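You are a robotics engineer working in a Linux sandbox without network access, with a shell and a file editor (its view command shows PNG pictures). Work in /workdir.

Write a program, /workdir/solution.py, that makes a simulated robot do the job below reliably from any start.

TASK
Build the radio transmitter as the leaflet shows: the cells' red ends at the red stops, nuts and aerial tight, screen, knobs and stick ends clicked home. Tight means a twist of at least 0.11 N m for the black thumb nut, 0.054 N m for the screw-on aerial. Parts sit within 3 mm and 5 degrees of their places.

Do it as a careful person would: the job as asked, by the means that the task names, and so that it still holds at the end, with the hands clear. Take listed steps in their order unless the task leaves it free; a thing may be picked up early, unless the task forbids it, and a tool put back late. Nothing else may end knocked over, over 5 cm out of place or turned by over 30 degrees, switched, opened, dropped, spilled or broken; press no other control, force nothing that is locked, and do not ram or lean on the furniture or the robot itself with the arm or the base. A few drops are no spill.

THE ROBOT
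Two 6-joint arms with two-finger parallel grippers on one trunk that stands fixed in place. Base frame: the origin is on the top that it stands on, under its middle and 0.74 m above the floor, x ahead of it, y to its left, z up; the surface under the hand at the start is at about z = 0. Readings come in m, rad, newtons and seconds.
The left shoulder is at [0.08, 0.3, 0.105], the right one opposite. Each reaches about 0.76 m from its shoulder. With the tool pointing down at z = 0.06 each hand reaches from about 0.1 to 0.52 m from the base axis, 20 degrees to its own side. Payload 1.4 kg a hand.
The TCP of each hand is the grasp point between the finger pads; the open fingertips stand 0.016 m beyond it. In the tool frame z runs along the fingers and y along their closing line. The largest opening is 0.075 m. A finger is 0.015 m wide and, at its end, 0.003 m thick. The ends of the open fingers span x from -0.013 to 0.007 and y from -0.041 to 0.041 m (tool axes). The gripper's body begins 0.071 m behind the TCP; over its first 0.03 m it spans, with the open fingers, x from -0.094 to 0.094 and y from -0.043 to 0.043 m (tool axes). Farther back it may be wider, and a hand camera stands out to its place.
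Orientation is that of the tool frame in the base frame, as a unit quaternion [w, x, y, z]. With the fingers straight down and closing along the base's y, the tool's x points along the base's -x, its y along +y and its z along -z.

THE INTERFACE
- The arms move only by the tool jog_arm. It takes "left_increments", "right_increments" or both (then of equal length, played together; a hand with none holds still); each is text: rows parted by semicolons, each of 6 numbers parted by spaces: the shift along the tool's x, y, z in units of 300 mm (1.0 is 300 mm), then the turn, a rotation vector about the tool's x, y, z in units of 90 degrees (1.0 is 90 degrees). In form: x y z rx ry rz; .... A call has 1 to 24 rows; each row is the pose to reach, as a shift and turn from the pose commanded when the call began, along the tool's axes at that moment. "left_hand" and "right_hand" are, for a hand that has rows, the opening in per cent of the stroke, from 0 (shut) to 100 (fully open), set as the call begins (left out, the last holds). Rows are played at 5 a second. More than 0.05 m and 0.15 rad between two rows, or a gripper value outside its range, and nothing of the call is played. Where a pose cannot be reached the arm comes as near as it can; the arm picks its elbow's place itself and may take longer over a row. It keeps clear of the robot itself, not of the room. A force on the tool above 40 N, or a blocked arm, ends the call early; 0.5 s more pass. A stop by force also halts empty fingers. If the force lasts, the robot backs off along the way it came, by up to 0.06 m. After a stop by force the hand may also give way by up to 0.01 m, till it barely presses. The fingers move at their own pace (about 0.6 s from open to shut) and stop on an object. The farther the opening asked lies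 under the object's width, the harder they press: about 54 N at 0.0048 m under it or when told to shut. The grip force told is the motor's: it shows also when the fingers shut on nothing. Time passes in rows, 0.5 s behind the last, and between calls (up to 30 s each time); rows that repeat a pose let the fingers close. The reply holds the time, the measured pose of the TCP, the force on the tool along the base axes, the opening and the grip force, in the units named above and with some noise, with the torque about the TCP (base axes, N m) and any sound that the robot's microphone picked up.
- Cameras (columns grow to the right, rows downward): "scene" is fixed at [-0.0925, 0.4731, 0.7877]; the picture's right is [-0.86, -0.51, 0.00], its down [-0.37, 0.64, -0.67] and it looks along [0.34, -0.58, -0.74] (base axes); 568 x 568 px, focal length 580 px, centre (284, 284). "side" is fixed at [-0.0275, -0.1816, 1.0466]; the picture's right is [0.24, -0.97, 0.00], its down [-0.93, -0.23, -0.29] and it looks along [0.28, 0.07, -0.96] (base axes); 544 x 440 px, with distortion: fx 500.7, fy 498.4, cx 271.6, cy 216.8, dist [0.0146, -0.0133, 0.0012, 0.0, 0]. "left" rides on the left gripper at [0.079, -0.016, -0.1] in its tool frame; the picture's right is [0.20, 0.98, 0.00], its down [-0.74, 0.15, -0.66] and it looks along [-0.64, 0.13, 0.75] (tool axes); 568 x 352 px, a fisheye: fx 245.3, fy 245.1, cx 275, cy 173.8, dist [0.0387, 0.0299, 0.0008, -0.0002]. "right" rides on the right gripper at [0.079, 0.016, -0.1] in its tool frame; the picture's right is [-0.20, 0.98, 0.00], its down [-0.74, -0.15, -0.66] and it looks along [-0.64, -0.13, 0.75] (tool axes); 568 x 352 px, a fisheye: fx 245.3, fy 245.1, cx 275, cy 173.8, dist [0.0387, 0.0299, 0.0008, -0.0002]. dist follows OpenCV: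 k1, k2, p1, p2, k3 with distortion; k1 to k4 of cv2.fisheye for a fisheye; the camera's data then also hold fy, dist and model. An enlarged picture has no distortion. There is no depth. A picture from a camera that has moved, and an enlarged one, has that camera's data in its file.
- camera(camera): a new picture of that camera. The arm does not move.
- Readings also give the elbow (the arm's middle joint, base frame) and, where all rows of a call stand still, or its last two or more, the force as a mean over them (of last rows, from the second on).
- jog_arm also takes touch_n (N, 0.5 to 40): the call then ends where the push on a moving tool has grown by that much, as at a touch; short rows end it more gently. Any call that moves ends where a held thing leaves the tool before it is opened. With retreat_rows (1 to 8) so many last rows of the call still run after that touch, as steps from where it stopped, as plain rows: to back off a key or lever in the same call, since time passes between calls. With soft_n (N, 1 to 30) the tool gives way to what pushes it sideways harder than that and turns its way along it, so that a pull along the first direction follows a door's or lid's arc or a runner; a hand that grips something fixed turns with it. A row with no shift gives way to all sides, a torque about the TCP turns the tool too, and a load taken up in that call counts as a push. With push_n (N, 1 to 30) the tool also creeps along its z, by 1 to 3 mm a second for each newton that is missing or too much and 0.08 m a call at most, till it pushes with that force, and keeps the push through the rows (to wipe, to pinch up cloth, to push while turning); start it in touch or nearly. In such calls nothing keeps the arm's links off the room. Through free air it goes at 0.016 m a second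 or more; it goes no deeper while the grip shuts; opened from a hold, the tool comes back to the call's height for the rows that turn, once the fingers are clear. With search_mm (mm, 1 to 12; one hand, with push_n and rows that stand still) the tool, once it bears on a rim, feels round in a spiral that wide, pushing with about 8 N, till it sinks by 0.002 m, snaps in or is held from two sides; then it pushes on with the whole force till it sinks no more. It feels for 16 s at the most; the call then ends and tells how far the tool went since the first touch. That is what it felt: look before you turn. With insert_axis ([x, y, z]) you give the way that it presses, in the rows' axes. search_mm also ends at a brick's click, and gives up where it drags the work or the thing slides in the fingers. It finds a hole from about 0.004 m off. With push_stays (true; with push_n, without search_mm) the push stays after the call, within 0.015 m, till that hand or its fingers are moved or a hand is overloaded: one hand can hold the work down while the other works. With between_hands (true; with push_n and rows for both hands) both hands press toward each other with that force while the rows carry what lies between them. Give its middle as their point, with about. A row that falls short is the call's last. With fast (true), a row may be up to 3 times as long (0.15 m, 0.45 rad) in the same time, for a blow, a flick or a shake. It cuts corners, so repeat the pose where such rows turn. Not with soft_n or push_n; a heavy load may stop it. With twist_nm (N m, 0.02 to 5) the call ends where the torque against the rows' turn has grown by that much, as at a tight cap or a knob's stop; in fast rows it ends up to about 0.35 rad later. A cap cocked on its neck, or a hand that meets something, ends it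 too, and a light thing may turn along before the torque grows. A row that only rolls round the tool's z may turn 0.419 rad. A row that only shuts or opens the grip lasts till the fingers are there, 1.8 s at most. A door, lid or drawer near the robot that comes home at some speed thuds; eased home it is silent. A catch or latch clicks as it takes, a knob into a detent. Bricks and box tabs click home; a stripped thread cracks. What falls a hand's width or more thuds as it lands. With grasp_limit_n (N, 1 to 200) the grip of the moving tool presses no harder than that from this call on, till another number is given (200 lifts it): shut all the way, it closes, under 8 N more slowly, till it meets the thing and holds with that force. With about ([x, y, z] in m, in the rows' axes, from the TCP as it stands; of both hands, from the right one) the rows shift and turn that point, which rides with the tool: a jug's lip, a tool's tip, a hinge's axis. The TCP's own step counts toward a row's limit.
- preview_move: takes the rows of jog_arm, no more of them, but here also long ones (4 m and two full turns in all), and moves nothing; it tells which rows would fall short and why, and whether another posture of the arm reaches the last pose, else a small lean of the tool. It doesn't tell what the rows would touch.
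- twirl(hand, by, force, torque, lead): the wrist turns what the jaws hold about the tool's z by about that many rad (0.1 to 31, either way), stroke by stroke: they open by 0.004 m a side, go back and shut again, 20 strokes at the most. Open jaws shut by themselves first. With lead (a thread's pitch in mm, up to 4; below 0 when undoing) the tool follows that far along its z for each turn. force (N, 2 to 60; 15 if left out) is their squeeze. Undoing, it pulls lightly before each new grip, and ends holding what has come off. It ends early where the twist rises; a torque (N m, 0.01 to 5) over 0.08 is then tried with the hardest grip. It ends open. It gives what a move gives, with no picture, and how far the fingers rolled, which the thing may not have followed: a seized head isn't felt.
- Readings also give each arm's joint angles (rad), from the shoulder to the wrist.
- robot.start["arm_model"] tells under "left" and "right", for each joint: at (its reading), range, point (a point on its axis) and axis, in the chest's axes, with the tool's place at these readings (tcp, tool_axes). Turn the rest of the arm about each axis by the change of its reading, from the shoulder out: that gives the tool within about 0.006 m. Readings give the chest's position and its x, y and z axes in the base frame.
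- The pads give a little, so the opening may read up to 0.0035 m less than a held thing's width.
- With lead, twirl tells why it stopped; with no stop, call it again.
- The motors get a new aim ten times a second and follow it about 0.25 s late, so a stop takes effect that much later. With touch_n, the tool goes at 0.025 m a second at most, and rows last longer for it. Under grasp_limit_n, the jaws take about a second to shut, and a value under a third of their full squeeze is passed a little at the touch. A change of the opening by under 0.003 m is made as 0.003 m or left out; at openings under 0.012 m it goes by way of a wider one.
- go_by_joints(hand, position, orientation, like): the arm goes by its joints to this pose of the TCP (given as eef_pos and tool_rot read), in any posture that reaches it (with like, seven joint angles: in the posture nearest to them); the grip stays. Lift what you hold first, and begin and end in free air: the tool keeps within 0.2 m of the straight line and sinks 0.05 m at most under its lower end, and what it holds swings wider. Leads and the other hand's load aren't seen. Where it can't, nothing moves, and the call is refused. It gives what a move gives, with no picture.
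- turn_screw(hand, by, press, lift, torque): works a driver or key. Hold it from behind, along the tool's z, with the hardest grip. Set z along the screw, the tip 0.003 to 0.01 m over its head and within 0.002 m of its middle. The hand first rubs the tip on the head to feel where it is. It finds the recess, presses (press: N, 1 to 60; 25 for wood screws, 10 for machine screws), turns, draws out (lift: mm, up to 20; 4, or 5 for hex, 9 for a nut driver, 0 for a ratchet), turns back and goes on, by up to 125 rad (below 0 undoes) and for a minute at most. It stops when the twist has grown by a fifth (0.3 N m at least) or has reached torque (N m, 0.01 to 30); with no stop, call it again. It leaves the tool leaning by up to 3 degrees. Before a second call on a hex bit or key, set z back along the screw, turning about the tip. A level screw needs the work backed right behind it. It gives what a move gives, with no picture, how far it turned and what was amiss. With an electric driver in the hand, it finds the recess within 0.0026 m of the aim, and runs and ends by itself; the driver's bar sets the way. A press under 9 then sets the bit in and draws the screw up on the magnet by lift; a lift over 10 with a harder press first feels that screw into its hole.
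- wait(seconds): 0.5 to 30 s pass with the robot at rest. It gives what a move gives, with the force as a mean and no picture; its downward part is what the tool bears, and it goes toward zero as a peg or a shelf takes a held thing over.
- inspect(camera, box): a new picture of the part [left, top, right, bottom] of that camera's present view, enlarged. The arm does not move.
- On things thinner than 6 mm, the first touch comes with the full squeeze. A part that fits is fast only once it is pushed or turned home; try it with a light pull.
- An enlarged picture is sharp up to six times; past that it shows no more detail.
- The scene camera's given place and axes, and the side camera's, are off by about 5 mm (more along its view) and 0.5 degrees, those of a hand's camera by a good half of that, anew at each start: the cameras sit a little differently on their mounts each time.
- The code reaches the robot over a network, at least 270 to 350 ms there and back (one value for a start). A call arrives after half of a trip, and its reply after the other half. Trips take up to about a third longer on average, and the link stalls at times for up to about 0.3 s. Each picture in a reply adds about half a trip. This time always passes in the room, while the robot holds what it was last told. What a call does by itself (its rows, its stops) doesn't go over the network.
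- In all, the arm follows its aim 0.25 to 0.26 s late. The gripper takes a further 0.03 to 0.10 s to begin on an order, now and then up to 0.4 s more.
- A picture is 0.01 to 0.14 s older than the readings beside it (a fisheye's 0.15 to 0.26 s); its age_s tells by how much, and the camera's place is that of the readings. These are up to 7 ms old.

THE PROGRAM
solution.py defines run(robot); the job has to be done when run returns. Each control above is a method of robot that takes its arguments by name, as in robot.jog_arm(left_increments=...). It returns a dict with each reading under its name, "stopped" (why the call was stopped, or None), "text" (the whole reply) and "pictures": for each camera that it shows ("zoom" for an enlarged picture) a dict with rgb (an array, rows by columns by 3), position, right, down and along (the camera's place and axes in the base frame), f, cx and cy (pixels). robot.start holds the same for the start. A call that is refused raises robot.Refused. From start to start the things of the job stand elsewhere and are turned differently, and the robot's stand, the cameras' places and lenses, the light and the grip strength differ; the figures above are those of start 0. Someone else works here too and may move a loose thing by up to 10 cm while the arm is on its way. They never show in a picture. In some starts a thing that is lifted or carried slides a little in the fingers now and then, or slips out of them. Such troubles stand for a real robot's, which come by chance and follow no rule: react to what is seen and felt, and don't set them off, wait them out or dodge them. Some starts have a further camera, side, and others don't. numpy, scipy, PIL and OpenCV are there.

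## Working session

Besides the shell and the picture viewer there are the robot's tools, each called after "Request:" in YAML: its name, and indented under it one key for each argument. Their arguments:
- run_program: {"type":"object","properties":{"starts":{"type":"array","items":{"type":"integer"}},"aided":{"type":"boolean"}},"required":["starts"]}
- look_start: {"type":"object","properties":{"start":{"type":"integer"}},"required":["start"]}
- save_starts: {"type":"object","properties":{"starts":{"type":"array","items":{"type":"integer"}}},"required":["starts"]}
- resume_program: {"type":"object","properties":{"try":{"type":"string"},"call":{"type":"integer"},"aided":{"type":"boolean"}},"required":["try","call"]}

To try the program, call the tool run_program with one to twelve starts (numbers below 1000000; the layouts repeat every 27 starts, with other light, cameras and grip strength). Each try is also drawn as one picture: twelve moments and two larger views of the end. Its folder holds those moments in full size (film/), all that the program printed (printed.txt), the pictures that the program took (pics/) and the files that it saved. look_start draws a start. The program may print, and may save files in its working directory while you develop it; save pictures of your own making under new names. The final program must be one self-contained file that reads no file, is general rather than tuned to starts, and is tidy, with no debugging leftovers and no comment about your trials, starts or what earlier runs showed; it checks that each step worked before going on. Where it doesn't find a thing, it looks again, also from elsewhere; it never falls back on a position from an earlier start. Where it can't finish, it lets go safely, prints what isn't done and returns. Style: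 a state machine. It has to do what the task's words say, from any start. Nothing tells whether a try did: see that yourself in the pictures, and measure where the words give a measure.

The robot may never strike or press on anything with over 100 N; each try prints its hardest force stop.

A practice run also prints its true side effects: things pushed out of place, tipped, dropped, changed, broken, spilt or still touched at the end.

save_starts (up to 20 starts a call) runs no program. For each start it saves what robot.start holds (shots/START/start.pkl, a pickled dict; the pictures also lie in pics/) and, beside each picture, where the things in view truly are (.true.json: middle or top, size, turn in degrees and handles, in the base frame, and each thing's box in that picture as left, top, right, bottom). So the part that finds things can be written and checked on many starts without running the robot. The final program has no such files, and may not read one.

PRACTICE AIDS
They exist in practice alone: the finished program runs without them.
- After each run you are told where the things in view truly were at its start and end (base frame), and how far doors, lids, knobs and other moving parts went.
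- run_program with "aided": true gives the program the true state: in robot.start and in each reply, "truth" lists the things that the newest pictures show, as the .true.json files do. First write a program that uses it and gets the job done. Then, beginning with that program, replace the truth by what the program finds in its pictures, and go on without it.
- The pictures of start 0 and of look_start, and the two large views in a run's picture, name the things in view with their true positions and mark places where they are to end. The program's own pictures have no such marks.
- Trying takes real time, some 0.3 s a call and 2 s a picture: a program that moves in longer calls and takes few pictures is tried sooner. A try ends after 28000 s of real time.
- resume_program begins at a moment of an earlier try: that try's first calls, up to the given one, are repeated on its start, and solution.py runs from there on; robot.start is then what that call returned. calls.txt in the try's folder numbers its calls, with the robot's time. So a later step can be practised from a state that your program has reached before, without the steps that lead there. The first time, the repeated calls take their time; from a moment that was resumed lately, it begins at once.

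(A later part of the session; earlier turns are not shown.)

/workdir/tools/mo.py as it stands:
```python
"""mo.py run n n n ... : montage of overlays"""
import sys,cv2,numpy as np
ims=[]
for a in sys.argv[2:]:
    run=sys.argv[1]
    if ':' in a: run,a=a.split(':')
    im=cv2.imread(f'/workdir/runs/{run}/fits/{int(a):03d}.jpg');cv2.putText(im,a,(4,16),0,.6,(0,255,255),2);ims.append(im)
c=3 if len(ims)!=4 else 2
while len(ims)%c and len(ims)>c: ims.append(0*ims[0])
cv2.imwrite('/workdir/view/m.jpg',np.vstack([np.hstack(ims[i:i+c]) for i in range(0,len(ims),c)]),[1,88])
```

Request:
run_program:
  starts: [167,178,163,181,173,174,176,169,162,168]
  aided: true

```text
start 167: the program ran to its end; ended at 2504 s after 1374 calls; force stops 4, the hardest at 40 N; side effects: none; picture: runs/024_start167/film.png
truly, at the start (base frame, m): transmitter back shell middle [0.291, 0.153, 0.026], turned -90.0 degrees; transmitter face shell middle [0.353, 0.354, 0.019], turned -3.0 degrees; main board middle [0.135, 0.506, 0.019], turned 3.0 degrees; radio module middle [0.322, -0.193, 0.023], turned 100.0 degrees; red stick gimbal middle [0.41, 0.593, 0.025], turned -19.0 degrees; toggle unit middle [0.193, 0.051, 0.026], turned 130.0 degrees; green round cell middle [0.105, 0.004, 0.009], turned -117.0 degrees; blue stick gimbal middle [0.354, 0.497, 0.025], turned 141.0 degrees; toggle unit middle [0.277, -0.13, 0.026], turned -137.0 degrees; green round cell middle [0.232, -0.128, 0.009], turned -14.0 degrees; display screen middle [0.357, -0.037, 0.01], turned 159.0 degrees; black thumb nut middle [0.474, -0.127, 0.009], turned -51.0 degrees; silver stick end middle [0.12, -0.061, 0.007], turned 21.0 degrees; yellow knob middle [0.456, 0.0, 0.008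], turned -85.0 degrees; black thumb nut middle [0.395, -0.127, 0.009], turned -112.0 degrees; silver stick end middle [0.111, -0.235, 0.007], turned -67.0 degrees
truly, at the end (base frame, m): transmitter back shell middle [0.292, 0.157, 0.026], turned -90.0 degrees; transmitter face shell middle [0.291, 0.157, 0.037], turned -90.0 degrees; main board middle [0.264, 0.157, 0.033], turned -89.0 degrees; radio module middle [0.343, 0.157, 0.027], turned 89.0 degrees; red stick gimbal middle [0.306, 0.2, 0.029], turned -90.0 degrees; toggle unit middle [0.344, 0.218, 0.03], turned -180.0 degrees; green round cell middle [0.237, 0.193, 0.02], turned -90.0 degrees; blue stick gimbal middle [0.306, 0.116, 0.029], turned -180.0 degrees; toggle unit middle [0.345, 0.098, 0.03], turned -90.0 degrees; green round cell middle [0.237, 0.122, 0.02], turned -90.0 degrees; display screen middle [0.264, 0.157, 0.026], turned -89.0 degrees; black thumb nut middle [0.289, 0.083, 0.05], turned 172.0 degrees; silver stick end middle [0.306, 0.2, 0.056], turned 80.0 degrees; yellow knob middle [0.263, 0.211, 0.049], turned -134.0 degrees; black thumb nut middle [0.289, 0.232, 0.05], turned -106.0 degrees; silver stick end middle [0.306, 0.116, 0.056], turned 100.0 degrees

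start 178: the program ran to its end; ended at 1905 s after 1056 calls; force stops 0; side effects: none; picture: runs/024_start178/film.png
truly, at the start (base frame, m): transmitter back shell middle [0.291, 0.103, 0.026], turned -90.0 degrees; transmitter face shell middle [0.353, 0.34, 0.019], turned -94.0 degrees; main board middle [0.383, 0.582, 0.019], turned 180.0 degrees; radio module middle [0.48, -0.006, 0.023], turned 35.0 degrees; red stick gimbal middle [0.149, 0.167, 0.025], turned -96.0 degrees; toggle unit middle [0.351, -0.28, 0.026], turned 101.0 degrees; green round cell middle [0.244, -0.083, 0.013], turned -82.0 degrees; blue stick gimbal middle [0.427, 0.144, 0.025], turned -125.0 degrees; toggle unit middle [0.223, -0.332, 0.026], turned -172.0 degrees; green round cell middle [0.292, -0.075, 0.013], turned -82.0 degrees; display screen middle [0.349, -0.046, 0.01], turned -94.0 degrees; black thumb nut middle [0.258, -0.233, 0.009], turned 145.0 degrees; silver stick end middle [0.136, -0.19, 0.007], turned -145.0 degrees; yellow knob middle [0.417, 0.029, 0.008], turned -43.0 degrees; black thumb nut middle [0.31, -0.198, 0.009], turned 112.0 degrees; silver stick end middle [0.135, -0.289, 0.007], turned -156.0 degrees
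truly, at the end (base frame, m): transmitter back shell middle [0.29, 0.101, 0.026], turned -91.0 degrees; transmitter face shell middle [0.289, 0.1, 0.037], turned -91.0 degrees; main board middle [0.262, 0.1, 0.033], turned -91.0 degrees; radio module middle [0.341, 0.1, 0.027], turned 88.0 degrees; red stick gimbal middle [0.305, 0.142, 0.029], turned -91.0 degrees; toggle unit middle [0.343, 0.16, 0.03], turned -91.0 degrees; green round cell middle [0.234, 0.066, 0.02], turned -91.0 degrees; blue stick gimbal middle [0.304, 0.059, 0.029], turned -1.0 degrees; toggle unit middle [0.341, 0.041, 0.03], turned -91.0 degrees; green round cell middle [0.235, 0.136, 0.02], turned -91.0 degrees; display screen middle [0.262, 0.1, 0.026], turned -91.0 degrees; black thumb nut middle [0.286, 0.026, 0.05], turned 53.0 degrees; silver stick end middle [0.305, 0.142, 0.056], turned 60.0 degrees; yellow knob middle [0.263, 0.154, 0.049], turned 5.0 degrees; black thumb nut middle [0.288, 0.175, 0.05], turned -160.0 degrees; silver stick end middle [0.304, 0.059, 0.056], turned -138.0 degrees

start 163: the program ran to its end; ended at 983 s after 668 calls; force stops 0; side effects: none; picture: runs/024_start163/film.png
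truly, at the start (base frame, m): transmitter back shell middle [0.291, 0.053, 0.026], turned -90.0 degrees; transmitter face shell middle [0.416, 0.235, 0.019], turned 3.0 degrees; main board middle [0.131, 0.159, 0.019], turned 18.0 degrees; radio module middle [0.489, -0.257, 0.023], turned -103.0 degrees; red stick gimbal middle [0.473, 0.081, 0.025], turned 80.0 degrees; toggle unit middle [0.161, 0.013, 0.026], turned -42.0 degrees; green round cell middle [0.145, -0.141, 0.012], turned -11.0 degrees; blue stick gimbal middle [0.28, 0.305, 0.025], turned 121.0 degrees; toggle unit middle [0.437, -0.019, 0.026], turned -22.0 degrees; green round cell middle [0.294, -0.129, 0.009], turned 110.0 degrees; display screen middle [0.37, -0.114, 0.01], turned 134.0 degrees; black thumb nut middle [0.426, -0.177, 0.009], turned -102.0 degrees; silver stick end middle [0.119, -0.233, 0.007], turned -80.0 degrees; yellow knob middle [0.485, -0.11, 0.008], turned -98.0 degrees; black thumb nut middle [0.337, -0.232, 0.009], turned -11.0 degrees; silver stick end middle [0.311, -0.326, 0.007], turned -44.0 degrees
truly, at the end (base frame, m): transmitter back shell middle [0.291, 0.052, 0.026], turned -90.0 degrees; transmitter face shell middle [0.416, 0.235, 0.019], turned 3.0 degrees; main board middle [0.109, 0.105, 0.019], turned 91.0 degrees; radio module middle [0.489, -0.257, 0.023], turned -103.0 degrees; red stick gimbal middle [0.473, 0.081, 0.025], turned 80.0 degrees; toggle unit middle [0.161, 0.013, 0.026], turned -42.0 degrees; green round cell middle [0.145, -0.141, 0.012], turned -11.0 degrees; blue stick gimbal middle [0.28, 0.305, 0.025], turned 121.0 degrees; toggle unit middle [0.437, -0.019, 0.026], turned -22.0 degrees; green round cell middle [0.294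, -0.129, 0.009], turned 110.0 degrees; display screen middle [0.37, -0.114, 0.01], turned 134.0 degrees; black thumb nut middle [0.426, -0.177, 0.009], turned -102.0 degrees; silver stick end middle [0.119, -0.233, 0.007], turned -80.0 degrees; yellow knob middle [0.485, -0.11, 0.008], turned -98.0 degrees; black thumb nut middle [0.337, -0.232, 0.009], turned -11.0 degrees; silver stick end middle [0.311, -0.326, 0.007], turned -44.0 degrees
Not done: board, screen, cell, cell, toggle, toggle, module, red gimbal, blue gimbal, face shell, thumb nut, thumb nut, knob, knob, stick end, stick end, aerial - the board could not be put in

start 181: the program ran to its end; ended at 2119 s after 1237 calls; force stops 0; side effects: none; picture: runs/024_start181/film.png
truly, at the start (base frame, m): transmitter back shell middle [0.337, 0.176, 0.026], turned -175.0 degrees; transmitter face shell middle [0.344, 0.383, 0.019], turned 111.0 degrees; main board middle [0.353, 0.589, 0.019], turned 0.0 degrees; radio module middle [0.108, 0.027, 0.023], turned -21.0 degrees; red stick gimbal middle [0.2, 0.372, 0.025], turned -15.0 degrees; toggle unit middle [0.419, -0.15, 0.026], turned 178.0 degrees; green round cell middle [0.242, 0.022, 0.009], turned -102.0 degrees; blue stick gimbal middle [0.207, 0.303, 0.025], turned 96.0 degrees; toggle unit middle [0.359, -0.189, 0.026], turned 175.0 degrees; green round cell middle [0.18, 0.126, 0.013], turned -59.0 degrees; display screen middle [0.325, 0.0, 0.01], turned 63.0 degrees; black thumb nut middle [0.411, -0.108, 0.009], turned -73.0 degrees; silver stick end middle [0.274, -0.102, 0.007], turned -71.0 degrees; yellow knob middle [0.458, 0.003, 0.008], turned 144.0 degrees; black thumb nut middle [0.29, -0.174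, 0.009], turned 9.0 degrees; silver stick end middle [0.151, -0.295, 0.007], turned 172.0 degrees
truly, at the end (base frame, m): transmitter back shell middle [0.338, 0.174, 0.026], turned -176.0 degrees; transmitter face shell middle [0.339, 0.175, 0.037], turned -176.0 degrees; main board middle [0.336, 0.202, 0.033], turned -176.0 degrees; radio module middle [0.342, 0.123, 0.027], turned 4.0 degrees; red stick gimbal middle [0.381, 0.164, 0.029], turned -86.0 degrees; toggle unit middle [0.402, 0.126, 0.03], turned -176.0 degrees; green round cell middle [0.299, 0.226, 0.02], turned -175.0 degrees; blue stick gimbal middle [0.297, 0.156, 0.029], turned 94.0 degrees; toggle unit middle [0.283, 0.117, 0.03], turned -86.0 degrees; green round cell middle [0.369, 0.231, 0.02], turned -175.0 degrees; display screen middle [0.336, 0.202, 0.026], turned -175.0 degrees; black thumb nut middle [0.412, 0.183, 0.05], turned 150.0 degrees; silver stick end middle [0.381, 0.164, 0.056], turned 179.0 degrees; yellow knob middle [0.282, 0.198, 0.049], turned -72.0 degrees; black thumb nut middle [0.264, 0.171, 0.05], turned 30.0 degrees; silver stick end middle [0.297, 0.156, 0.056], turned 157.0 degrees
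Not done: aerial - the aerial could not be put in

start 173: the program ran to its end; ended at 1953 s after 982 calls; force stops 0; side effects: none; picture: runs/024_start173/film.png
truly, at the start (base frame, m): transmitter back shell middle [0.291, -0.047, 0.026], turned -90.0 degrees; transmitter face shell middle [0.39, 0.205, 0.019], turned -97.0 degrees; main board middle [0.464, 0.391, 0.019], turned -34.0 degrees; radio module middle [0.42, -0.435, 0.023], turned -156.0 degrees; red stick gimbal middle [0.21, 0.102, 0.025], turned 40.0 degrees; toggle unit middle [0.283, 0.085, 0.026], turned -25.0 degrees; green round cell middle [0.035, -0.114, 0.009], turned -64.0 degrees; blue stick gimbal middle [0.157, 0.204, 0.025], turned -40.0 degrees; toggle unit middle [0.258, -0.282, 0.026], turned -37.0 degrees; green round cell middle [0.289, -0.211, 0.013], turned -99.0 degrees; display screen middle [0.364, -0.214, 0.01], turned -65.0 degrees; black thumb nut middle [0.326, -0.31, 0.009], turned -51.0 degrees; silver stick end middle [0.221, -0.373, 0.007], turned 138.0 degrees; yellow knob middle [0.441, -0.02, 0.008], turned -154.0 degrees; black thumb nut middle [0.338, -0.373, 0.009], turned -1.0 degrees; silver stick end middle [0.109, -0.454, 0.007], turned 36.0 degrees
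truly, at the end (base frame, m): transmitter back shell middle [0.311, -0.061, 0.026], turned -103.0 degrees; transmitter face shell middle [0.31, -0.062, 0.037], turned -103.0 degrees; main board middle [0.284, -0.056, 0.033], turned -103.0 degrees; red stick gimbal middle [0.334, -0.024, 0.029], turned 77.0 degrees; toggle unit middle [0.375, -0.015, 0.03], turned -104.0 degrees; green round cell middle [0.249, -0.084, 0.02], turned -103.0 degrees; blue stick gimbal middle [0.315, -0.106, 0.029], turned -13.0 degrees; toggle unit middle [0.348, -0.132, 0.03], turned 77.0 degrees; green round cell middle [0.265, -0.015, 0.02], turned -103.0 degrees; display screen middle [0.284, -0.056, 0.026], turned -103.0 degrees; black thumb nut middle [0.325, 0.012, 0.05], turned -131.0 degrees; silver stick end middle [0.315, -0.106, 0.056], turned -109.0 degrees; yellow knob middle [0.296, -0.003, 0.049], turned -16.0 degrees; black thumb nut middle [0.291, -0.133, 0.05], turned 62.0 degrees; silver stick end middle [0.334, -0.024, 0.056], turned -54.0 degrees; yellow knob middle [0.272, -0.108, 0.049], turned -4.0 degrees

start 174: the program ran to its end; ended at 2120 s after 1200 calls; force stops 0; side effects: none; picture: runs/024_start174/film.png
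truly, at the start (base frame, m): transmitter back shell middle [0.177, 0.076, 0.026], turned -6.0 degrees; transmitter face shell middle [0.398, 0.338, 0.019], turned 107.0 degrees; main board middle [0.21, 0.25, 0.019], turned 17.0 degrees; radio module middle [0.39, -0.282, 0.023], turned 21.0 degrees; red stick gimbal middle [0.339, 0.131, 0.025], turned -147.0 degrees; toggle unit middle [0.144, -0.034, 0.026], turned 67.0 degrees; green round cell middle [0.315, 0.054, 0.009], turned -127.0 degrees; blue stick gimbal middle [0.422, 0.036, 0.025], turned 141.0 degrees; toggle unit middle [0.24, -0.2, 0.026], turned 48.0 degrees; green round cell middle [0.294, -0.054, 0.011], turned -88.0 degrees; display screen middle [0.373, -0.057, 0.01], turned -68.0 degrees; black thumb nut middle [0.299, -0.174, 0.009], turned -175.0 degrees; silver stick end middle [0.085, -0.109, 0.007], turned -77.0 degrees; yellow knob middle [0.467, -0.045, 0.008], turned 83.0 degrees; black thumb nut middle [0.439, -0.217, 0.009], turned 22.0 degrees; silver stick end middle [0.241, -0.296, 0.007], turned 41.0 degrees
truly, at the end (base frame, m): transmitter back shell middle [0.176, 0.07, 0.026], turned -2.0 degrees; transmitter face shell middle [0.176, 0.07, 0.037], turned -2.0 degrees; main board middle [0.176, 0.042, 0.033], turned -2.0 degrees; radio module middle [0.178, 0.121, 0.027], turned 177.0 degrees; red stick gimbal middle [0.135, 0.085, 0.029], turned -92.0 degrees; toggle unit middle [0.118, 0.123, 0.03], turned -2.0 degrees; green round cell middle [0.14, 0.016, 0.02], turned -2.0 degrees; blue stick gimbal middle [0.218, 0.083, 0.029], turned 179.0 degrees; toggle unit middle [0.238, 0.12, 0.03], turned 178.0 degrees; green round cell middle [0.211, 0.014, 0.02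], turned -2.0 degrees; display screen middle [0.176, 0.042, 0.026], turned -2.0 degrees; black thumb nut middle [0.102, 0.069, 0.05], turned 140.0 degrees; silver stick end middle [0.135, 0.085, 0.056], turned -5.0 degrees; yellow knob middle [0.122, 0.044, 0.049], turned -56.0 degrees; black thumb nut middle [0.251, 0.065, 0.05], turned 20.0 degrees; silver stick end middle [0.218, 0.083, 0.056], turned 46.0 degrees

start 176: the program ran to its end; ended at 1921 s after 1027 calls; force stops 0; side effects: none; picture: runs/024_start176/film.png
truly, at the start (base frame, m): transmitter back shell middle [0.171, 0.134, 0.026], turned -14.0 degrees; transmitter face shell middle [0.274, 0.333, 0.019], turned 81.0 degrees; main board middle [0.288, 0.585, 0.019], turned 131.0 degrees; radio module middle [0.446, 0.086, 0.023], turned -27.0 degrees; red stick gimbal middle [0.435, 0.524, 0.025], turned -123.0 degrees; toggle unit middle [0.372, 0.104, 0.026], turned 176.0 degrees; green round cell middle [0.236, -0.125, 0.009], turned 168.0 degrees; blue stick gimbal middle [0.412, 0.44, 0.025], turned -144.0 degrees; toggle unit middle [0.217, -0.181, 0.026], turned 110.0 degrees; green round cell middle [0.266, -0.012, 0.013], turned -96.0 degrees; display screen middle [0.345, -0.006, 0.01], turned -86.0 degrees; black thumb nut middle [0.48, -0.056, 0.009], turned -61.0 degrees; silver stick end middle [0.193, -0.243, 0.007], turned 160.0 degrees; yellow knob middle [0.393, 0.141, 0.008], turned -142.0 degrees; black thumb nut middle [0.468, -0.103, 0.009], turned 91.0 degrees; silver stick end middle [0.32, -0.331, 0.007], turned -29.0 degrees
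truly, at the end (base frame, m): transmitter back shell middle [0.171, 0.132, 0.026], turned -14.0 degrees; transmitter face shell middle [0.17, 0.132, 0.037], turned -15.0 degrees; main board middle [0.164, 0.105, 0.033], turned -15.0 degrees; radio module middle [0.184, 0.182, 0.027], turned 164.0 degrees; red stick gimbal middle [0.134, 0.156, 0.029], turned -105.0 degrees; toggle unit middle [0.126, 0.198, 0.03], turned -105.0 degrees; green round cell middle [0.191, 0.07, 0.02], turned -15.0 degrees; blue stick gimbal middle [0.215, 0.136, 0.029], turned 166.0 degrees; toggle unit middle [0.242, 0.168, 0.03], turned 76.0 degrees; green round cell middle [0.122, 0.088, 0.02], turned -15.0 degrees; display screen middle [0.164, 0.105, 0.026], turned -15.0 degrees; black thumb nut middle [0.098, 0.148, 0.05], turned -78.0 degrees; silver stick end middle [0.134, 0.156, 0.056], turned -7.0 degrees; yellow knob middle [0.112, 0.119, 0.049], turned 163.0 degrees; black thumb nut middle [0.243, 0.111, 0.05], turned 113.0 degrees; silver stick end middle [0.215, 0.136, 0.056], turned -70.0 degrees

start 169: the program ran to its end; ended at 1949 s after 1019 calls; force stops 0; side effects: none; picture: runs/024_start169/film.png
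truly, at the start (base frame, m): transmitter back shell middle [0.262, 0.046, 0.026], turned 5.0 degrees; transmitter face shell middle [0.398, 0.335, 0.019], turned 79.0 degrees; main board middle [0.159, 0.332, 0.019], turned 72.0 degrees; radio module middle [0.545, -0.217, 0.023], turned 22.0 degrees; red stick gimbal middle [0.257, 0.326, 0.025], turned -48.0 degrees; toggle unit middle [0.223, -0.274, 0.026], turned -160.0 degrees; green round cell middle [0.199, -0.099, 0.011], turned -25.0 degrees; blue stick gimbal middle [0.26, 0.438, 0.025], turned -62.0 degrees; toggle unit middle [0.468, 0.059, 0.026], turned -172.0 degrees; green round cell middle [0.294, -0.079, 0.013], turned -102.0 degrees; display screen middle [0.355, -0.146, 0.01], turned -89.0 degrees; black thumb nut middle [0.444, -0.127, 0.009], turned 33.0 degrees; silver stick end middle [0.138, -0.219, 0.007], turned -53.0 degrees; yellow knob middle [0.466, -0.07, 0.008], turned 16.0 degrees; black thumb nut middle [0.324, -0.224, 0.009], turned 13.0 degrees; silver stick end middle [0.293, -0.274, 0.007], turned 126.0 degrees
truly, at the end (base frame, m): transmitter back shell middle [0.262, 0.045, 0.026], turned 5.0 degrees; transmitter face shell middle [0.261, 0.045, 0.037], turned 5.0 degrees; main board middle [0.264, 0.017, 0.033], turned 5.0 degrees; radio module middle [0.257, 0.096, 0.027], turned -176.0 degrees; red stick gimbal middle [0.218, 0.056, 0.029], turned -85.0 degrees; toggle unit middle [0.317, 0.102, 0.03], turned 5.0 degrees; green round cell middle [0.302, -0.007, 0.02], turned 5.0 degrees; blue stick gimbal middle [0.302, 0.063, 0.029], turned -85.0 degrees; toggle unit middle [0.197, 0.091, 0.03], turned 95.0 degrees; green round cell middle [0.232, -0.013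, 0.02], turned 5.0 degrees; display screen middle [0.264, 0.017, 0.026], turned 5.0 degrees; black thumb nut middle [0.188, 0.036, 0.05], turned -112.0 degrees; silver stick end middle [0.218, 0.056, 0.056], turned 26.0 degrees; yellow knob middle [0.318, 0.022, 0.049], turned -159.0 degrees; black thumb nut middle [0.336, 0.049, 0.05], turned 129.0 degrees; silver stick end middle [0.302, 0.063, 0.056], turned -40.0 degrees

start 162: the program ran to its end; ended at 484 s after 301 calls; force stops 0; side effects: none; picture: runs/024_start162/film.png
truly, at the start (base frame, m): transmitter back shell middle [0.172, 0.077, 0.026], turned -153.0 degrees; transmitter face shell middle [0.392, 0.077, 0.019], turned 92.0 degrees; main board middle [0.469, 0.205, 0.019], turned 176.0 degrees; radio module middle [0.347, -0.427, 0.023], turned 154.0 degrees; red stick gimbal middle [0.364, -0.088, 0.025], turned 10.0 degrees; toggle unit middle [0.17, -0.354, 0.026], turned 164.0 degrees; green round cell middle [0.152, -0.281, 0.009], turned 106.0 degrees; blue stick gimbal middle [0.249, 0.284, 0.025], turned -97.0 degrees; toggle unit middle [0.464, -0.289, 0.026], turned -157.0 degrees; green round cell middle [0.298, -0.179, 0.013], turned -95.0 degrees; display screen middle [0.35, -0.168, 0.01], turned -84.0 degrees; black thumb nut middle [0.323, -0.307, 0.009], turned -97.0 degrees; silver stick end middle [0.238, -0.37, 0.007], turned 10.0 degrees; yellow knob middle [0.468, -0.126, 0.008], turned 91.0 degrees; black thumb nut middle [0.26, -0.414, 0.009], turned -72.0 degrees; silver stick end middle [0.172, -0.527, 0.007], turned -44.0 degrees
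truly, at the end (base frame, m): transmitter back shell middle [0.169, 0.081, 0.026], turned -152.0 degrees; transmitter face shell middle [0.392, 0.077, 0.019], turned 92.0 degrees; main board middle [0.166, 0.088, 0.028], turned -152.0 degrees; radio module middle [0.347, -0.427, 0.023], turned 154.0 degrees; red stick gimbal middle [0.364, -0.088, 0.025], turned 10.0 degrees; toggle unit middle [0.17, -0.354, 0.026], turned 164.0 degrees; green round cell middle [0.366, 0.319, 0.009], turned -179.0 degrees; blue stick gimbal middle [0.249, 0.284, 0.025], turned -97.0 degrees; toggle unit middle [0.464, -0.289, 0.026], turned -157.0 degrees; green round cell middle [0.181, 0.13, 0.023], turned -139.0 degrees; display screen middle [0.163, 0.093, 0.025], turned -152.0 degrees; black thumb nut middle [0.323, -0.307, 0.009], turned -97.0 degrees; silver stick end middle [0.238, -0.37, 0.007], turned 10.0 degrees; yellow knob middle [0.468, -0.126, 0.008], turned 91.0 degrees; black thumb nut middle [0.26, -0.414, 0.009], turned -72.0 degrees; silver stick end middle [0.172, -0.527, 0.007], turned -44.0 degrees
Not done: cell, cell, toggle, toggle, module, red gimbal, blue gimbal, face shell, thumb nut, thumb nut, knob, knob, stick end, stick end, aerial - the shell is nowhere to be seen

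start 168: the program ran to its end; ended at 1827 s after 927 calls; force stops 0; side effects: none; picture: runs/024_start168/film.png
truly, at the start (base frame, m): transmitter back shell middle [0.291, -0.047, 0.026], turned -90.0 degrees; transmitter face shell middle [0.334, 0.174, 0.019], turned -83.0 degrees; main board middle [0.298, 0.35, 0.019], turned 159.0 degrees; radio module middle [0.435, -0.156, 0.023], turned 163.0 degrees; red stick gimbal middle [0.451, -0.071, 0.025], turned -5.0 degrees; toggle unit middle [0.114, -0.113, 0.026], turned -107.0 degrees; green round cell middle [0.176, -0.31, 0.009], turned 163.0 degrees; blue stick gimbal middle [0.105, -0.037, 0.025], turned 20.0 degrees; toggle unit middle [0.467, -0.325, 0.026], turned -129.0 degrees; green round cell middle [0.273, -0.197, 0.013], turned -65.0 degrees; display screen middle [0.349, -0.217, 0.01], turned 27.0 degrees; black thumb nut middle [0.32, -0.326, 0.009], turned 144.0 degrees; silver stick end middle [0.344, -0.37, 0.007], turned -62.0 degrees; yellow knob middle [0.418, -0.205, 0.008], turned 10.0 degrees; black thumb nut middle [0.338, -0.465, 0.009], turned 155.0 degrees; silver stick end middle [0.098, -0.455, 0.007], turned -83.0 degrees
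truly, at the end (base frame, m): transmitter back shell middle [0.291, -0.048, 0.026], turned -90.0 degrees; transmitter face shell middle [0.29, -0.048, 0.037], turned -90.0 degrees; main board middle [0.263, -0.048, 0.033], turned -90.0 degrees; radio module middle [0.342, -0.048, 0.027], turned 89.0 degrees; red stick gimbal middle [0.304, -0.006, 0.029], turned 90.0 degrees; toggle unit middle [0.343, 0.012, 0.03], turned 0.0 degrees; green round cell middle [0.236, -0.084, 0.02], turned -90.0 degrees; blue stick gimbal middle [0.305, -0.09, 0.029], turned 0.0 degrees; toggle unit middle [0.343, -0.108, 0.03], turned -89.0 degrees; green round cell middle [0.236, -0.013, 0.02], turned -89.0 degrees; display screen middle [0.263, -0.048, 0.026], turned -90.0 degrees; black thumb nut middle [0.288, 0.027, 0.05], turned 76.0 degrees; silver stick end middle [0.304, -0.006, 0.056], turned 110.0 degrees; yellow knob middle [0.262, 0.006, 0.049], turned -121.0 degrees; black thumb nut middle [0.288, -0.122, 0.05], turned -165.0 degrees; silver stick end middle [0.305, -0.09, 0.056], turned -158.0 degrees
```

```bash
cd /workdir; sort -k2 -n /tmp/mon.txt | head -2; python tools/sumlog.py 024 | cut -c1-700
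```

```text
02:14:00 924 1.15
02:12:00 952 1.43
024_start162 0:board [wake][calibrate][survey] | 88:board cagCAIk(0.6) | 114:screen cagCAIPk(-4.5) | 144:cell cagCAIk(2.8)??{0.38 1.4 -2.9 17.7 0.6 -1.2 -1.0}{0.49 -0.4 2.4 -2.5 0.3 -0.4 0.1}{0.59 -4.2 0.6 -12.6 1.1 -2.6 0.1}c!noplan!orc!orc!orc!orc!orc!orc!orc!orc!orc!orc!orc!orc!orc!orc!orc!orc!orc!orc!orc!orc!orc!orca!orcc!orc!orc!orc!orc!orc!orc!orc!orc!orc!orc!orc!orc!orc!orc!orc!orc!orc!orc!orc!orc!orc!orcagdcagC??[track]!nogo[put_aside]d[withdraw] 301  483.8 end real 640 cpu 66
    Not done: cell, cell, toggle, toggle, module, red gimbal, blue gimbal, face shell, thumb nut, thumb nut, knob, knob, stick end, stick end, aerial - the shell is nowhere to be seen
024_start163 0:board [wake][calibrate][survey] | 89:board c!orc!orc!orc!orcagCAI[retry](6.3)CAI[retry](6.4)[put_aside]dcagCAI[retry](6.1)CAI[retry](6.4)[put_aside]dcagCAI[retry](6.3)CAI[retry](6.4)[put_aside]dcagCAI[retry](6.3)CAI[retry](6.3)[put_aside]dcagdcagCAI[retry](6.2)CAI[retry](6.2)[put_aside][put_aside]d[withdraw] 668  983.0 end real 1360 cpu 68
    Not done: board, screen, cell, cell, toggle, toggle, module, red gimbal, blue gimbal, face shell, thumb nut, thumb nut, knob, knob, stick end, stick end, aerial - the board could not be put in
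024_start167 0:board [wake][calibrate][survey] | 111:board cagCAIk(0.6) | 136:screen cagCAIPk(-0.9) | 166:cell cagCAIk(4.2) | 196:cell cagCAIk(4.7) | 220:toggle cagCAIk(1.2) | 245:toggle cagCAIk(0.9) | 269:module cagdcagCAIk(1.0) | 319:red gim cagdcagCAIk(0.3) | 370:blue gi cagCAIk(-0.1) | 394:face sh cagCAIk(0.6) | 424:thumb n cagdcagCAISrTk(2.2) | 518:thumb n cagCAISrTrTrTrTr!STOP590TrTr!STOP614TrTrTrTrTrTrTrTrTrTr!STOP736TrTrTr!STOP775TrTrTrTrTk(2.7) | 849:knob cagCAIPk(-3.1) | 894:knob cagCAIPk(-4.9) | 921:stick e cagdcagdcagCAIPk(-1.9) | 989:stick e c!orc!orc!orc!orc!orc!orc!orc!orc!orc!orc!orc!orc!orc!orc!orc!orc!orc!orc!orc!orc!orc!orc!orc!orc!orc!orc!orc!orc!orc!orc!orc!orc!orc!orc!o
    
024_start168 0:board [wake][calibrate][survey] | 99:board cagCAIk(0.1) | 127:screen cagCAIPk(-1.1) | 158:cell cagCAIk(5.9) | 184:cell cagdcagCAIk(5.5) | 252:toggle cagCAIk(0.2) | 281:toggle cagCAIk(0.4) | 317:module cagCAIk(1.2) | 350:red gim cagCAIk(0.4) | 374:blue gi cagCAIk(0.1) | 404:face sh cagCAIk(0.2) | 435:thumb n cagCAISrTk(1.5) | 508:thumb n cagCAISrTk(1.4) | 579:knob cagCAIPk(-1.7) | 612:knob cagCAIPk(-0.7) | 646:stick e cagdcagdca?[search]cagCAIPk(-2.4){0.73 -0.7 -0.1 0.9 -0.8 2.9 0.0} | 726:stick e c!orcagdcagdcagCAIPk(0.2) | 808:aerial cagdcagdcagCAISrTk(1.7) | 926: c[withdraw] 927 1827.2 end real 2653 cpu 94
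    
024_start169 0:board [wake][calibrate][survey] | 97:board c!orc!orcagdcagCAIk(0.5) | 143:screen cagCAIPk(-0.6) | 173:cell cagCAIk(4.5) | 199:cell cagCAIk(4.9) | 221:toggle cagCAIk(0.8) | 249:toggle cagCAIk(0.6) | 285:module cagdcagCAIk(1.0) | 329:red gim cagCAIk(0.6) | 357:blue gi cagCAIk(0.1) | 384:face sh cagC!nogoAIk(0.6){0.81 -1.6 1.4 0.5 -0.3 0.1 -0.0} | 413:thumb n cagCAISrTk(3.0){0.77 -1.0 1.2 0.8 -2.5 -0.0 -0.3} | 486:thumb n cagCAISrTk(2.4) | 644:knob cagCAIPk(-1.5) | 702:knob cagCAIPk(-2.6) | 729:stick e c!orc!orc!orc!orc!orcagdcagdcagC??[track][reroute]CAIPk(-1.8) | 821:stick e cacagdcagdcagCAIPk(-1.9) | 898:aerial cagdcagdcagCAISrTk(1.2) | 1018: c[withdraw] 1019 1948.9 end real 2
    
024_start173 0:board [wake][calibrate][survey] | 83:board cagCAIk(0.4) | 109:screen cagCAIPk(-0.5) | 141:cell cagCAIk(5.2) | 166:cell ca!orcca!orcca!orcca!orcca!orcca!orcca!orcca!orcca!orccagdcagCAIk(4.8) | 231:toggle cacagCAIk(1.0) | 267:toggle cagCAIk(0.4) | 296:module cagCAIk(0.8) | 324:red gim cagCAIk(1.0) | 350:blue gi c!orc!orcagCAIk(0.3) | 386:face sh cagCAIk(0.2) | 416:thumb n cagCAISrTk(1.1) | 497:thumb n cagCAISrTk(1.8) | 566:knob cagdcagCAIPk(-1.2) | 614:knob cagCAIPk(-1.0) | 652:stick e cacagdcagca?[search]cac!noplanagdcagdcagCAIPk(-0.1) | 782:stick e c!noplan[reconsider]?[search]cagdcagdcagCAIPk(-0.3){0.71 0.1 0.6 0.6 2.9 1.0 -0.2} | 886:aerial cagdcagCAISrTk(-2.1) | 981: c[with
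    
024_start174 0:board [wake][calibrate][survey] | 86:board c!orc!orcagCAIk(0.4) | 124:screen cagCAIPk(-1.8) | 157:cell cagCAIk(5.1) | 183:cell cagCAIk(4.9) | 208:toggle cagCAIk(0.5) | 237:toggle cagCAIk(0.6) | 277:module cagCAIk(0.2) | 308:red gim cagCAIk(0.4) | 334:blue gi cagCAIk(0.3) | 367:face sh cagCAIk(1.4) | 401:thumb n cagCAISrTrTrTk(2.6) | 631:thumb n cagCAISrTrTrTrTrTrTrTk(2.7) | 772:knob cagCAIPk(-2.4) | 802:knob cagCAIPk(-3.2) | 832:stick e cagdcagdcagCAIP[retry](2.4)CAIP[retry](2.1)[put_aside]dcagCAIPk(-2.0) | 960:stick e ca!orccagdcagdcagCAIPk(-0.3) | 1033:aerial cagcagcagcagcagdcagdcagCAISrTk(3.4) | 1199: c[withdraw] 1200 2119.3 end real 3158 cpu 98
    
024_start176 0:board [wake][calibrate][survey] | 100:board cagCAIk(0.9) | 125:screen cagCAIPk(-0.8) | 153:cell cagCAIk(4.3) | 179:cell cagcacacagdcagCAIk(4.5) | 250:toggle ca!orcca!orccagCAIk(0.6) | 281:toggle cagCAIk(0.3) | 307:module cagCAIk(0.8) | 332:red gim cagCAIk(0.3) | 359:blue gi cagCAIk(0.4) | 388:face sh cagCAIk(1.2){0.84 -1.3 -0.0 0.3 0.1 -0.1 0.5} | 421:thumb n cagdcagCAISrTk(1.0){0.81 0.1 -0.2 -0.7 2.7 -1.4 -0.3} | 528:thumb n cagCAISrTrTrTk(1.6) | 733:knob cagCAIPk(-1.8) | 769:knob cagCAIPk(-2.2) | 795:stick e c!orcac!orcagdcagdcagCAIPk(-0.6) | 883:stick e cagdcagCAIPk(-0.7){0.70 0.2 0.0 -0.8 2.7 1.0 0.3} | 928:aerial cagdcagCAISrTk(4.7) | 1026: c[withdraw] 1027 1920.4 end rea
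    
024_start178 0:board [wake][calibrate][survey] | 103:board cagdcagCAIk(0.4) | 151:screen cagCAIPk(-4.1) | 184:cell cagCAIk(3.9) | 216:cell cagCAIk(4.8) | 257:toggle cagdcagCAIk(0.6) | 304:toggle cagCAIk(0.4) | 333:module cagdcagCAIk(0.9) | 378:red gim c!orc!orc!orca?[search]cagCAIk(0.6) | 419:blue gi cagCAIk(0.4) | 448:face sh cagCAIk(0.4) | 480:thumb n cagdcagCAISrTk(2.9) | 575:thumb n cagCAISrTk(2.8) | 667:knob cagCAIPk(-1.6) | 701:knob cagCAIPk(-2.7) | 738:stick e c!orc!orc!orc!orc!orc!orc!orc!orc!orc!orc!orcagdca!orccagdcagCAIPk(-0.4) | 834:stick e c!orc!orc!orc!orc!orc!orca!nogoc!orc!orc!orc!orc!orc!orc!orc!orc!orc!orc!orc!orc!orc!orc!orc!orc!orcagdca!orccagdcagCAIPk(-1.0) | 957:aerial 
    
024_start181 0:board [wake][calibrate][survey] | 110:board cagCAIk(0.3) | 136:screen cagCAIPk(-0.0) | 166:cell cagdcagC!STOP196[recover][search]cagCAIk(4.5) | 222:cell cagd!STOP236[recover][search]cagdcagCAIk(5.5) | 296:toggle cagdcagCAIk(0.6) | 363:toggle cagCAIk(0.2) | 392:module cagCAIk(1.0) | 436:red gim c!orc!orc!orcagCAIk(0.5) | 470:blue gi cagCAIk(0.4) | 501:face sh cagCAIk(1.1) | 536:thumb n cagdcagCAISrTk(2.8) | 631:thumb n cagdcagCAISrTk(2.7) | 733:knob cagCAIPk(-1.2) | 765:knob cagdcagCAIPk(-0.8) | 813:stick e cacacagdcagCAIPk(-1.3) | 876:stick e c!orc!orc!orc!orcagdcagdcagCAIPk(-0.1){0.72 -0.1 -0.1 3.0 0.5 1.1 -0.0} | 962:aerial cagcagcagcagdcacagcagdcagcagdcagcagcagdcagcagdcagca
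    Not done: aerial - the aerial could not be put in
```

```bash
cd /workdir; F='travel\|take_aim\|stroke\|sweep\|ORACLE'; grep ' find board' runs/024_start16[23]/log.txt | cut -c1-200; awk '$1>=88 && $1<=143' runs/024_start162/log.txt | grep -v "$F" | grep -v glide | cut -c1-170; echo; awk '$1>=89 && $1<=125' runs/024_start163/log.txt | grep -v "$F" | grep -v glide | cut -c1-170
```

```text
runs/024_start162/log.txt:  88  188.7 find board 19 2.9s 0.81 [0.465, 0.196] z1.0
runs/024_start163/log.txt:  89  183.7 find board 19 2.6s 0.78 [0.135, 0.158] z1.0
  88  188.7 find board 19 2.9s 0.81 [0.465, 0.196] z1.0
  88  188.7 find red gimbal 19 0.6s 0.83 [0.36, -0.097] z1.0
  88  188.7 find blue gimbal 19 4.3s 0.78 [0.248, 0.276] z1.0 0.56 [0.238, 0.055] z1.0 0.51 [0.332, -0.166] z1.0
  88  188.7 find module 19 0.9s 0.80 [0.337, -0.432] z1.0
  88  188.7 find cell 19 0.7s 0.90 [0.293, -0.188] z0.2 0.87 [0.144, -0.287] z-0.0 0.57 [0.449, -0.314] z0.0
  88  188.7 find screen 19 1.4s 0.88 [0.342, -0.175] z1.0
  88  188.7 find toggle 19 0.3s 0.87 [0.456, -0.297] z1.0 0.81 [0.159, -0.36] z1.0
  88  188.7 find knob 19 0.2s 0.80 [0.463, -0.133] z1.0 0.79 [0.263, -0.263] z1.0 0.53 [0.399, -0.38] z1.0
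  88  188.7 find aerial 19 0.5s 0.82 [0.387, -0.365] z-0.1
  88  188.7 find cell tray 19 1.2s 0.81 [0.269, -0.178] z1.0 0.65 [0.316, 0.566] z1.0
  88  188.7 find thumb nut 19 0.9s 0.90 [0.248, -0.421] z1.0 0.90 [0.314, -0.314] z1.0 0.74 [0.243, 0.052] z1.0 0.67 [0.143, -0.0] z1.0
  88  188.7 find stick end 19 2.6s 0.91 [0.157, -0.532] z-0.0 0.90 [0.23, -0.373] z0.0 0.69 [0.34, -0.025] z0.0 0.67 [0.154, 0.11] z-0.0
  88  188.7 == choose board pat 1.00 real 258 cpu 36 mem 297
  88  188.7 plan board [0.47 0.2  0.02] 11 0.0s [('left', -20, '', 12, 26, 0.12, array([0.47, 0.2 , 0.  ])), ('left', -20, '', 12, 26, 0.2, array([0.16, 0.1 , 0.01]))]
  88  188.7 == approach board pat 0.97 real 258 cpu 36 mem 297
  94  216.0  pic 38 locate board True 0.833 700 moved [ 1.57  2.23 -0.98 -0.06  0.15  0.36] z -0.3 tilt 0.08
  94  216.0 merit 0.851
  94  216.0 == grasp board pat 0.97 real 278 cpu 37 mem 297
  97  222.1    jog_arm left {'left_hand': 0.0} F [0.1, -0.3, 0.8] T -0.04 op 0.011 54.4  
  99  223.8  pic 39 load board True 0.799 off [-0.2   0.1   0.4   0.2   0.1   0.28] 
  99  223.8 == carry board pat 0.97 real 288 cpu 37 mem 297
 101  227.8  pic 40 load board True 0.821 off [-0.15  0.09  0.26  0.11  0.09  0.23] 
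 101  227.8  pic 40 locate back shell True 0.733 700 moved [ 1.68  0.29 -0.02  0.02 -0.1   0.16] z -0.0 tilt 0.10
 101  227.8 == align board pat 0.97 real 295 cpu 37 mem 297
 104  231.2  pic 41 load board True 0.853 off [-0.16  0.03  0.19  0.18  0.18  0.12] 
 104  231.2  pic 41 locate back shell True 0.726 700 moved [ 0.11 -0.68 -0.16 -0.01  0.03 -0.1 ] z -0.2 tilt 0.07
 107  235.1 == insert board pat 0.97 real 307 cpu 38 mem 297
 110  239.3    press 2.5 [-0.19  0.21  0.56 -0.06 -0.14 -0.05]
 110  239.3 == check board pat 0.97 real 313 cpu 38 mem 297 h 0.6
 114  243.6  pic 42 locate back shell True 0.722 700 moved [-0.64  0.31  0.05  0.03  0.05 -0.09] z -0.1 tilt 0.04
 114  243.6    seated? board 0.855 [ 0.34 -0.43  0.43  0.04  0.07  0.02]
 114  243.6 == choose screen pat 1.00 real 320 cpu 38 mem 297
 114  243.6 plan screen [ 0.34 -0.17  0.01] 5 0.0s [('right', 0, '', 24, 38, 0.06, array([ 0.34, -0.17,  0.  ])), ('right', 0, '', 24, 38, 0.34, array([0.16, 0.1 , 0.02])
 114  243.6 == approach screen pat 0.97 real 320 cpu 38 mem 298
 120  254.8  pic 43 locate screen True 0.81 700 moved [ 0.25  0.78  0.25 -0.08  0.04  0.18] z 1.0 tilt 0.13
 120  254.8 merit 0.86
 120  254.8 == grasp screen pat 0.97 real 330 cpu 38 mem 298
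 125  263.0    jog_arm right {'right_hand': 0.0} F [-0.9, -0.3, -0.4] T 0.01 op 0.023 54.2  
 127  264.7  pic 44 load screen True 0.777 off [ 0.09  0.65 -0.01  0.39 -0.3  -0.09] 
 127  264.7 == carry screen pat 0.97 real 341 cpu 38 mem 298
 129  268.7  pic 45 load screen True 0.806 off [ 0.24  0.72 -0.11  0.23 -0.19  0.  ] 
 129  268.7  pic 45 locate back shell True 0.747 700 moved [-1.77  0.91  0.09 -0.05  0.07 -0.1 ] z -0.0 tilt 0.04
 129  268.7    guide board 0.922 162 [ 0.21  0.21  0.1  -0.02  0.03  0.1 ]
 129  268.7 == align screen pat 0.97 real 347 cpu 39 mem 298
 131  271.2  pic 46 load screen True 0.828 off [ 0.62  0.88 -0.48 -0.1   0.02  0.02] 
 131  271.2  pic 46 locate back shell True 0.696 700 moved [ 0.13  0.23 -0.08 -0.05 -0.02 -0.01] z -0.1 tilt 0.07
 131  271.2    guide board 0.838 192 [-0.03 -0.03  0.14 -0.02 -0.03 -0.08]
 132  273.1 == insert screen pat 0.97 real 354 cpu 39 mem 298
 137  279.6    press 2.5 [-0.14  0.02  2.12  0.04 -0.08  0.06]
 137  279.6 == push screen pat 0.97 real 364 cpu 39 mem 298 h 2.1
 138  281.4    press 10 [-0.27 -1.01  0.28 -0.31 -0.04 -0.  ]
 139  283.1    press 18 [-0.51 -1.42 -1.35 -0.44  0.05 -0.01]
 140  284.7    jog_arm right {} F [0.0, 3.2, 23.6] T -0.01 op 0.023 54.0  heard: snap
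 140  284.7    press 25 [-1.49 -3.11 -4.47 -0.98  0.4   0.07]
 140  284.7 == check screen pat 0.97 real 373 cpu 39 mem 298 h -4.5

  89  183.7 find board 19 2.6s 0.78 [0.135, 0.158] z1.0
  89  183.7 find red gimbal 19 0.5s 0.82 [0.476, 0.077] z1.0
  89  183.7 find blue gimbal 19 5.4s 0.80 [0.284, 0.304] z1.0 0.55 [0.358, -0.122] z1.0
  89  183.7 find module 19 1.0s 0.85 [0.491, -0.261] z1.0
  89  183.7 find cell 19 0.6s 0.93 [0.145, -0.141] z0.1 0.91 [0.294, -0.131] z-0.0
  89  183.7 find screen 19 1.3s 0.84 [0.372, -0.117] z1.0 0.58 [0.345, -0.001] z1.0
  89  183.7 find toggle 19 0.4s 0.86 [0.439, -0.022] z1.0 0.81 [0.163, 0.012] z1.0
  89  183.7 find knob 19 0.2s 0.85 [0.487, -0.114] z1.0 0.81 [0.403, 0.032] z1.0
  89  183.7 find aerial 19 0.4s 0.84 [0.555, -0.212] z-0.1
  89  183.7 find cell tray 19 1.0s 0.88 [0.196, -0.135] z1.0 0.57 [0.411, -0.585] z1.0 0.54 [0.587, 0.244] z1.0
  89  183.7 find thumb nut 19 1.2s 0.89 [0.338, -0.236] z1.0 0.88 [0.426, -0.18] z1.0 0.70 [0.343, 0.11] z1.0 0.66 [0.121, -0.233] z1.0
  89  183.7 find stick end 19 4.3s 0.87 [0.312, -0.328] z-0.0 0.80 [0.121, -0.232] z0.0 0.62 [0.23, 0.1] z-1.0 0.61 [0.355, 0.129] z-0.0
  89  183.7 == choose board pat 1.00 real 298 cpu 38 mem 284
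  93  183.7 plan board [0.14 0.16 0.02] 12 0.0s [('left', 0, '', 12, 26, 0.09, array([0.14, 0.16, 0.  ])), ('left', 0, '', 12, 26, 0.04, array([0.27, 0.05, 0.01]))]
  93  183.7 == approach board pat 0.97 real 314 cpu 38 mem 285
  99  215.6  pic 38 locate board True 0.65 700 moved [-0.1  -0.58 -0.34 -0.13 -0.06 -0.31] z -0.2 tilt 0.13
  99  215.6 merit 0.69
  99  215.6 == grasp board pat 0.97 real 326 cpu 38 mem 304
 104  223.9    jog_arm left {'left_hand': 0.0} F [0.6, 0.6, 0.5] T -0.01 op 0.011 49.9  
 106  225.5  pic 39 load board True 0.749 off [-0.03 -0.01 -0.15  0.41  0.   -0.29] 
 106  225.5 == carry board pat 0.97 real 337 cpu 38 mem 304
 108  230.0  pic 40 load board True 0.709 off [ 0.02  0.04 -0.28  0.38  0.04 -0.34] 
 108  230.0  pic 40 locate back shell True 0.769 700 moved [ 0.18 -0.37 -0.05 -0.1  -0.04 -0.15] z -0.1 tilt 0.10
 108  230.0 == align board pat 0.97 real 345 cpu 39 mem 304
 110  232.2  pic 41 load board True 0.747 off [-0.06 -0.15 -0.46  0.42 -0.07 -0.18] 
 110  232.2  pic 41 locate back shell True 0.739 700 moved [ 0.18  0.24 -0.15  0.06  0.04  0.1 ] z -0.2 tilt 0.03
 111  234.2 == insert board pat 0.97 real 353 cpu 39 mem 304
 113  237.2    press 2.5 [ 0.13 -0.19  6.57 -0.06 -0.02  0.05]
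 114  237.2  pic 42 load board True 0.752 off [-0.08 -0.15 -0.48  0.35 -0.07 -0.13] 
 114  237.2  pic 42 locate back shell True 0.74 700 moved [-0.2  -0.13  0.12 -0.03  0.02  0.04] z -0.1 tilt 0.07
 120  245.5    press 2.5 [-0.01  0.43  6.58  0.06 -0.19 -0.08]
 125  251.8    press 2.5 [ 0.65 -1.45  6.57 -0.02 -0.11 -0.  ]
```

```bash
cd /workdir; python tools/mo.py 024_start162 42 46 47 48; cp view/m.jpg view/m1.jpg; python tools/mo.py 024_start163 38 41; awk '$1>=140 && $1<=150' runs/024_start162/log.txt | cut -c1-150
```

```text
 140  284.7    jog_arm right {} F [0.0, 3.2, 23.6] T -0.01 op 0.023 54.0  heard: snap
 140  284.7    press 25 [-1.49 -3.11 -4.47 -0.98  0.4   0.07]
 140  284.7 == check screen pat 0.97 real 373 cpu 39 mem 298 h -4.5
 143  289.2    glide [ 0.  0. 30.] left [-0.26  0.53  0.68  0.13 -0.1   0.06]
 144  289.2  pic 47 locate back shell True 0.739 700 moved [ 0.17 -0.98  0.07  0.01  0.01 -0.05] z -0.0 tilt 0.06
 144  289.2    seated? screen 0.838 [-0.61  0.61  1.26 -0.08  0.32 -0.02]
 144  289.2 == choose cell pat 1.00 real 380 cpu 40 mem 298
 144  289.2 plan cell [ 0.29 -0.19  0.01] 11 0.0s [('right', 70, '', 18, 32, 0.23, array([ 0.29, -0.19,  0.01])), ('right', 70, '', 18, 26, 0.46, arra
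 144  289.2 == approach cell pat 0.97 real 380 cpu 40 mem 298
 148  295.1    travel right 4 q [ 0.56 -0.04  2.    1.   -0.11 -0.73] left [ 0.46 -0.   -0.73  0.21  0.17 -0.03]
 149  295.1  pic 48 locate cell True 0.627 288 moved [-2.05  0.75 -0.91  3.23 -2.05  6.66] z 11.0 tilt 80.32
 149  295.1 merit 0.677
 149  295.1 == grasp cell pat 0.97 real 387 cpu 40 mem 298
 150  297.6    glide [ -1.96  -0.26 -47.39] left [-0.08 -0.26 -3.16  0.05  0.46 -0.13]
```

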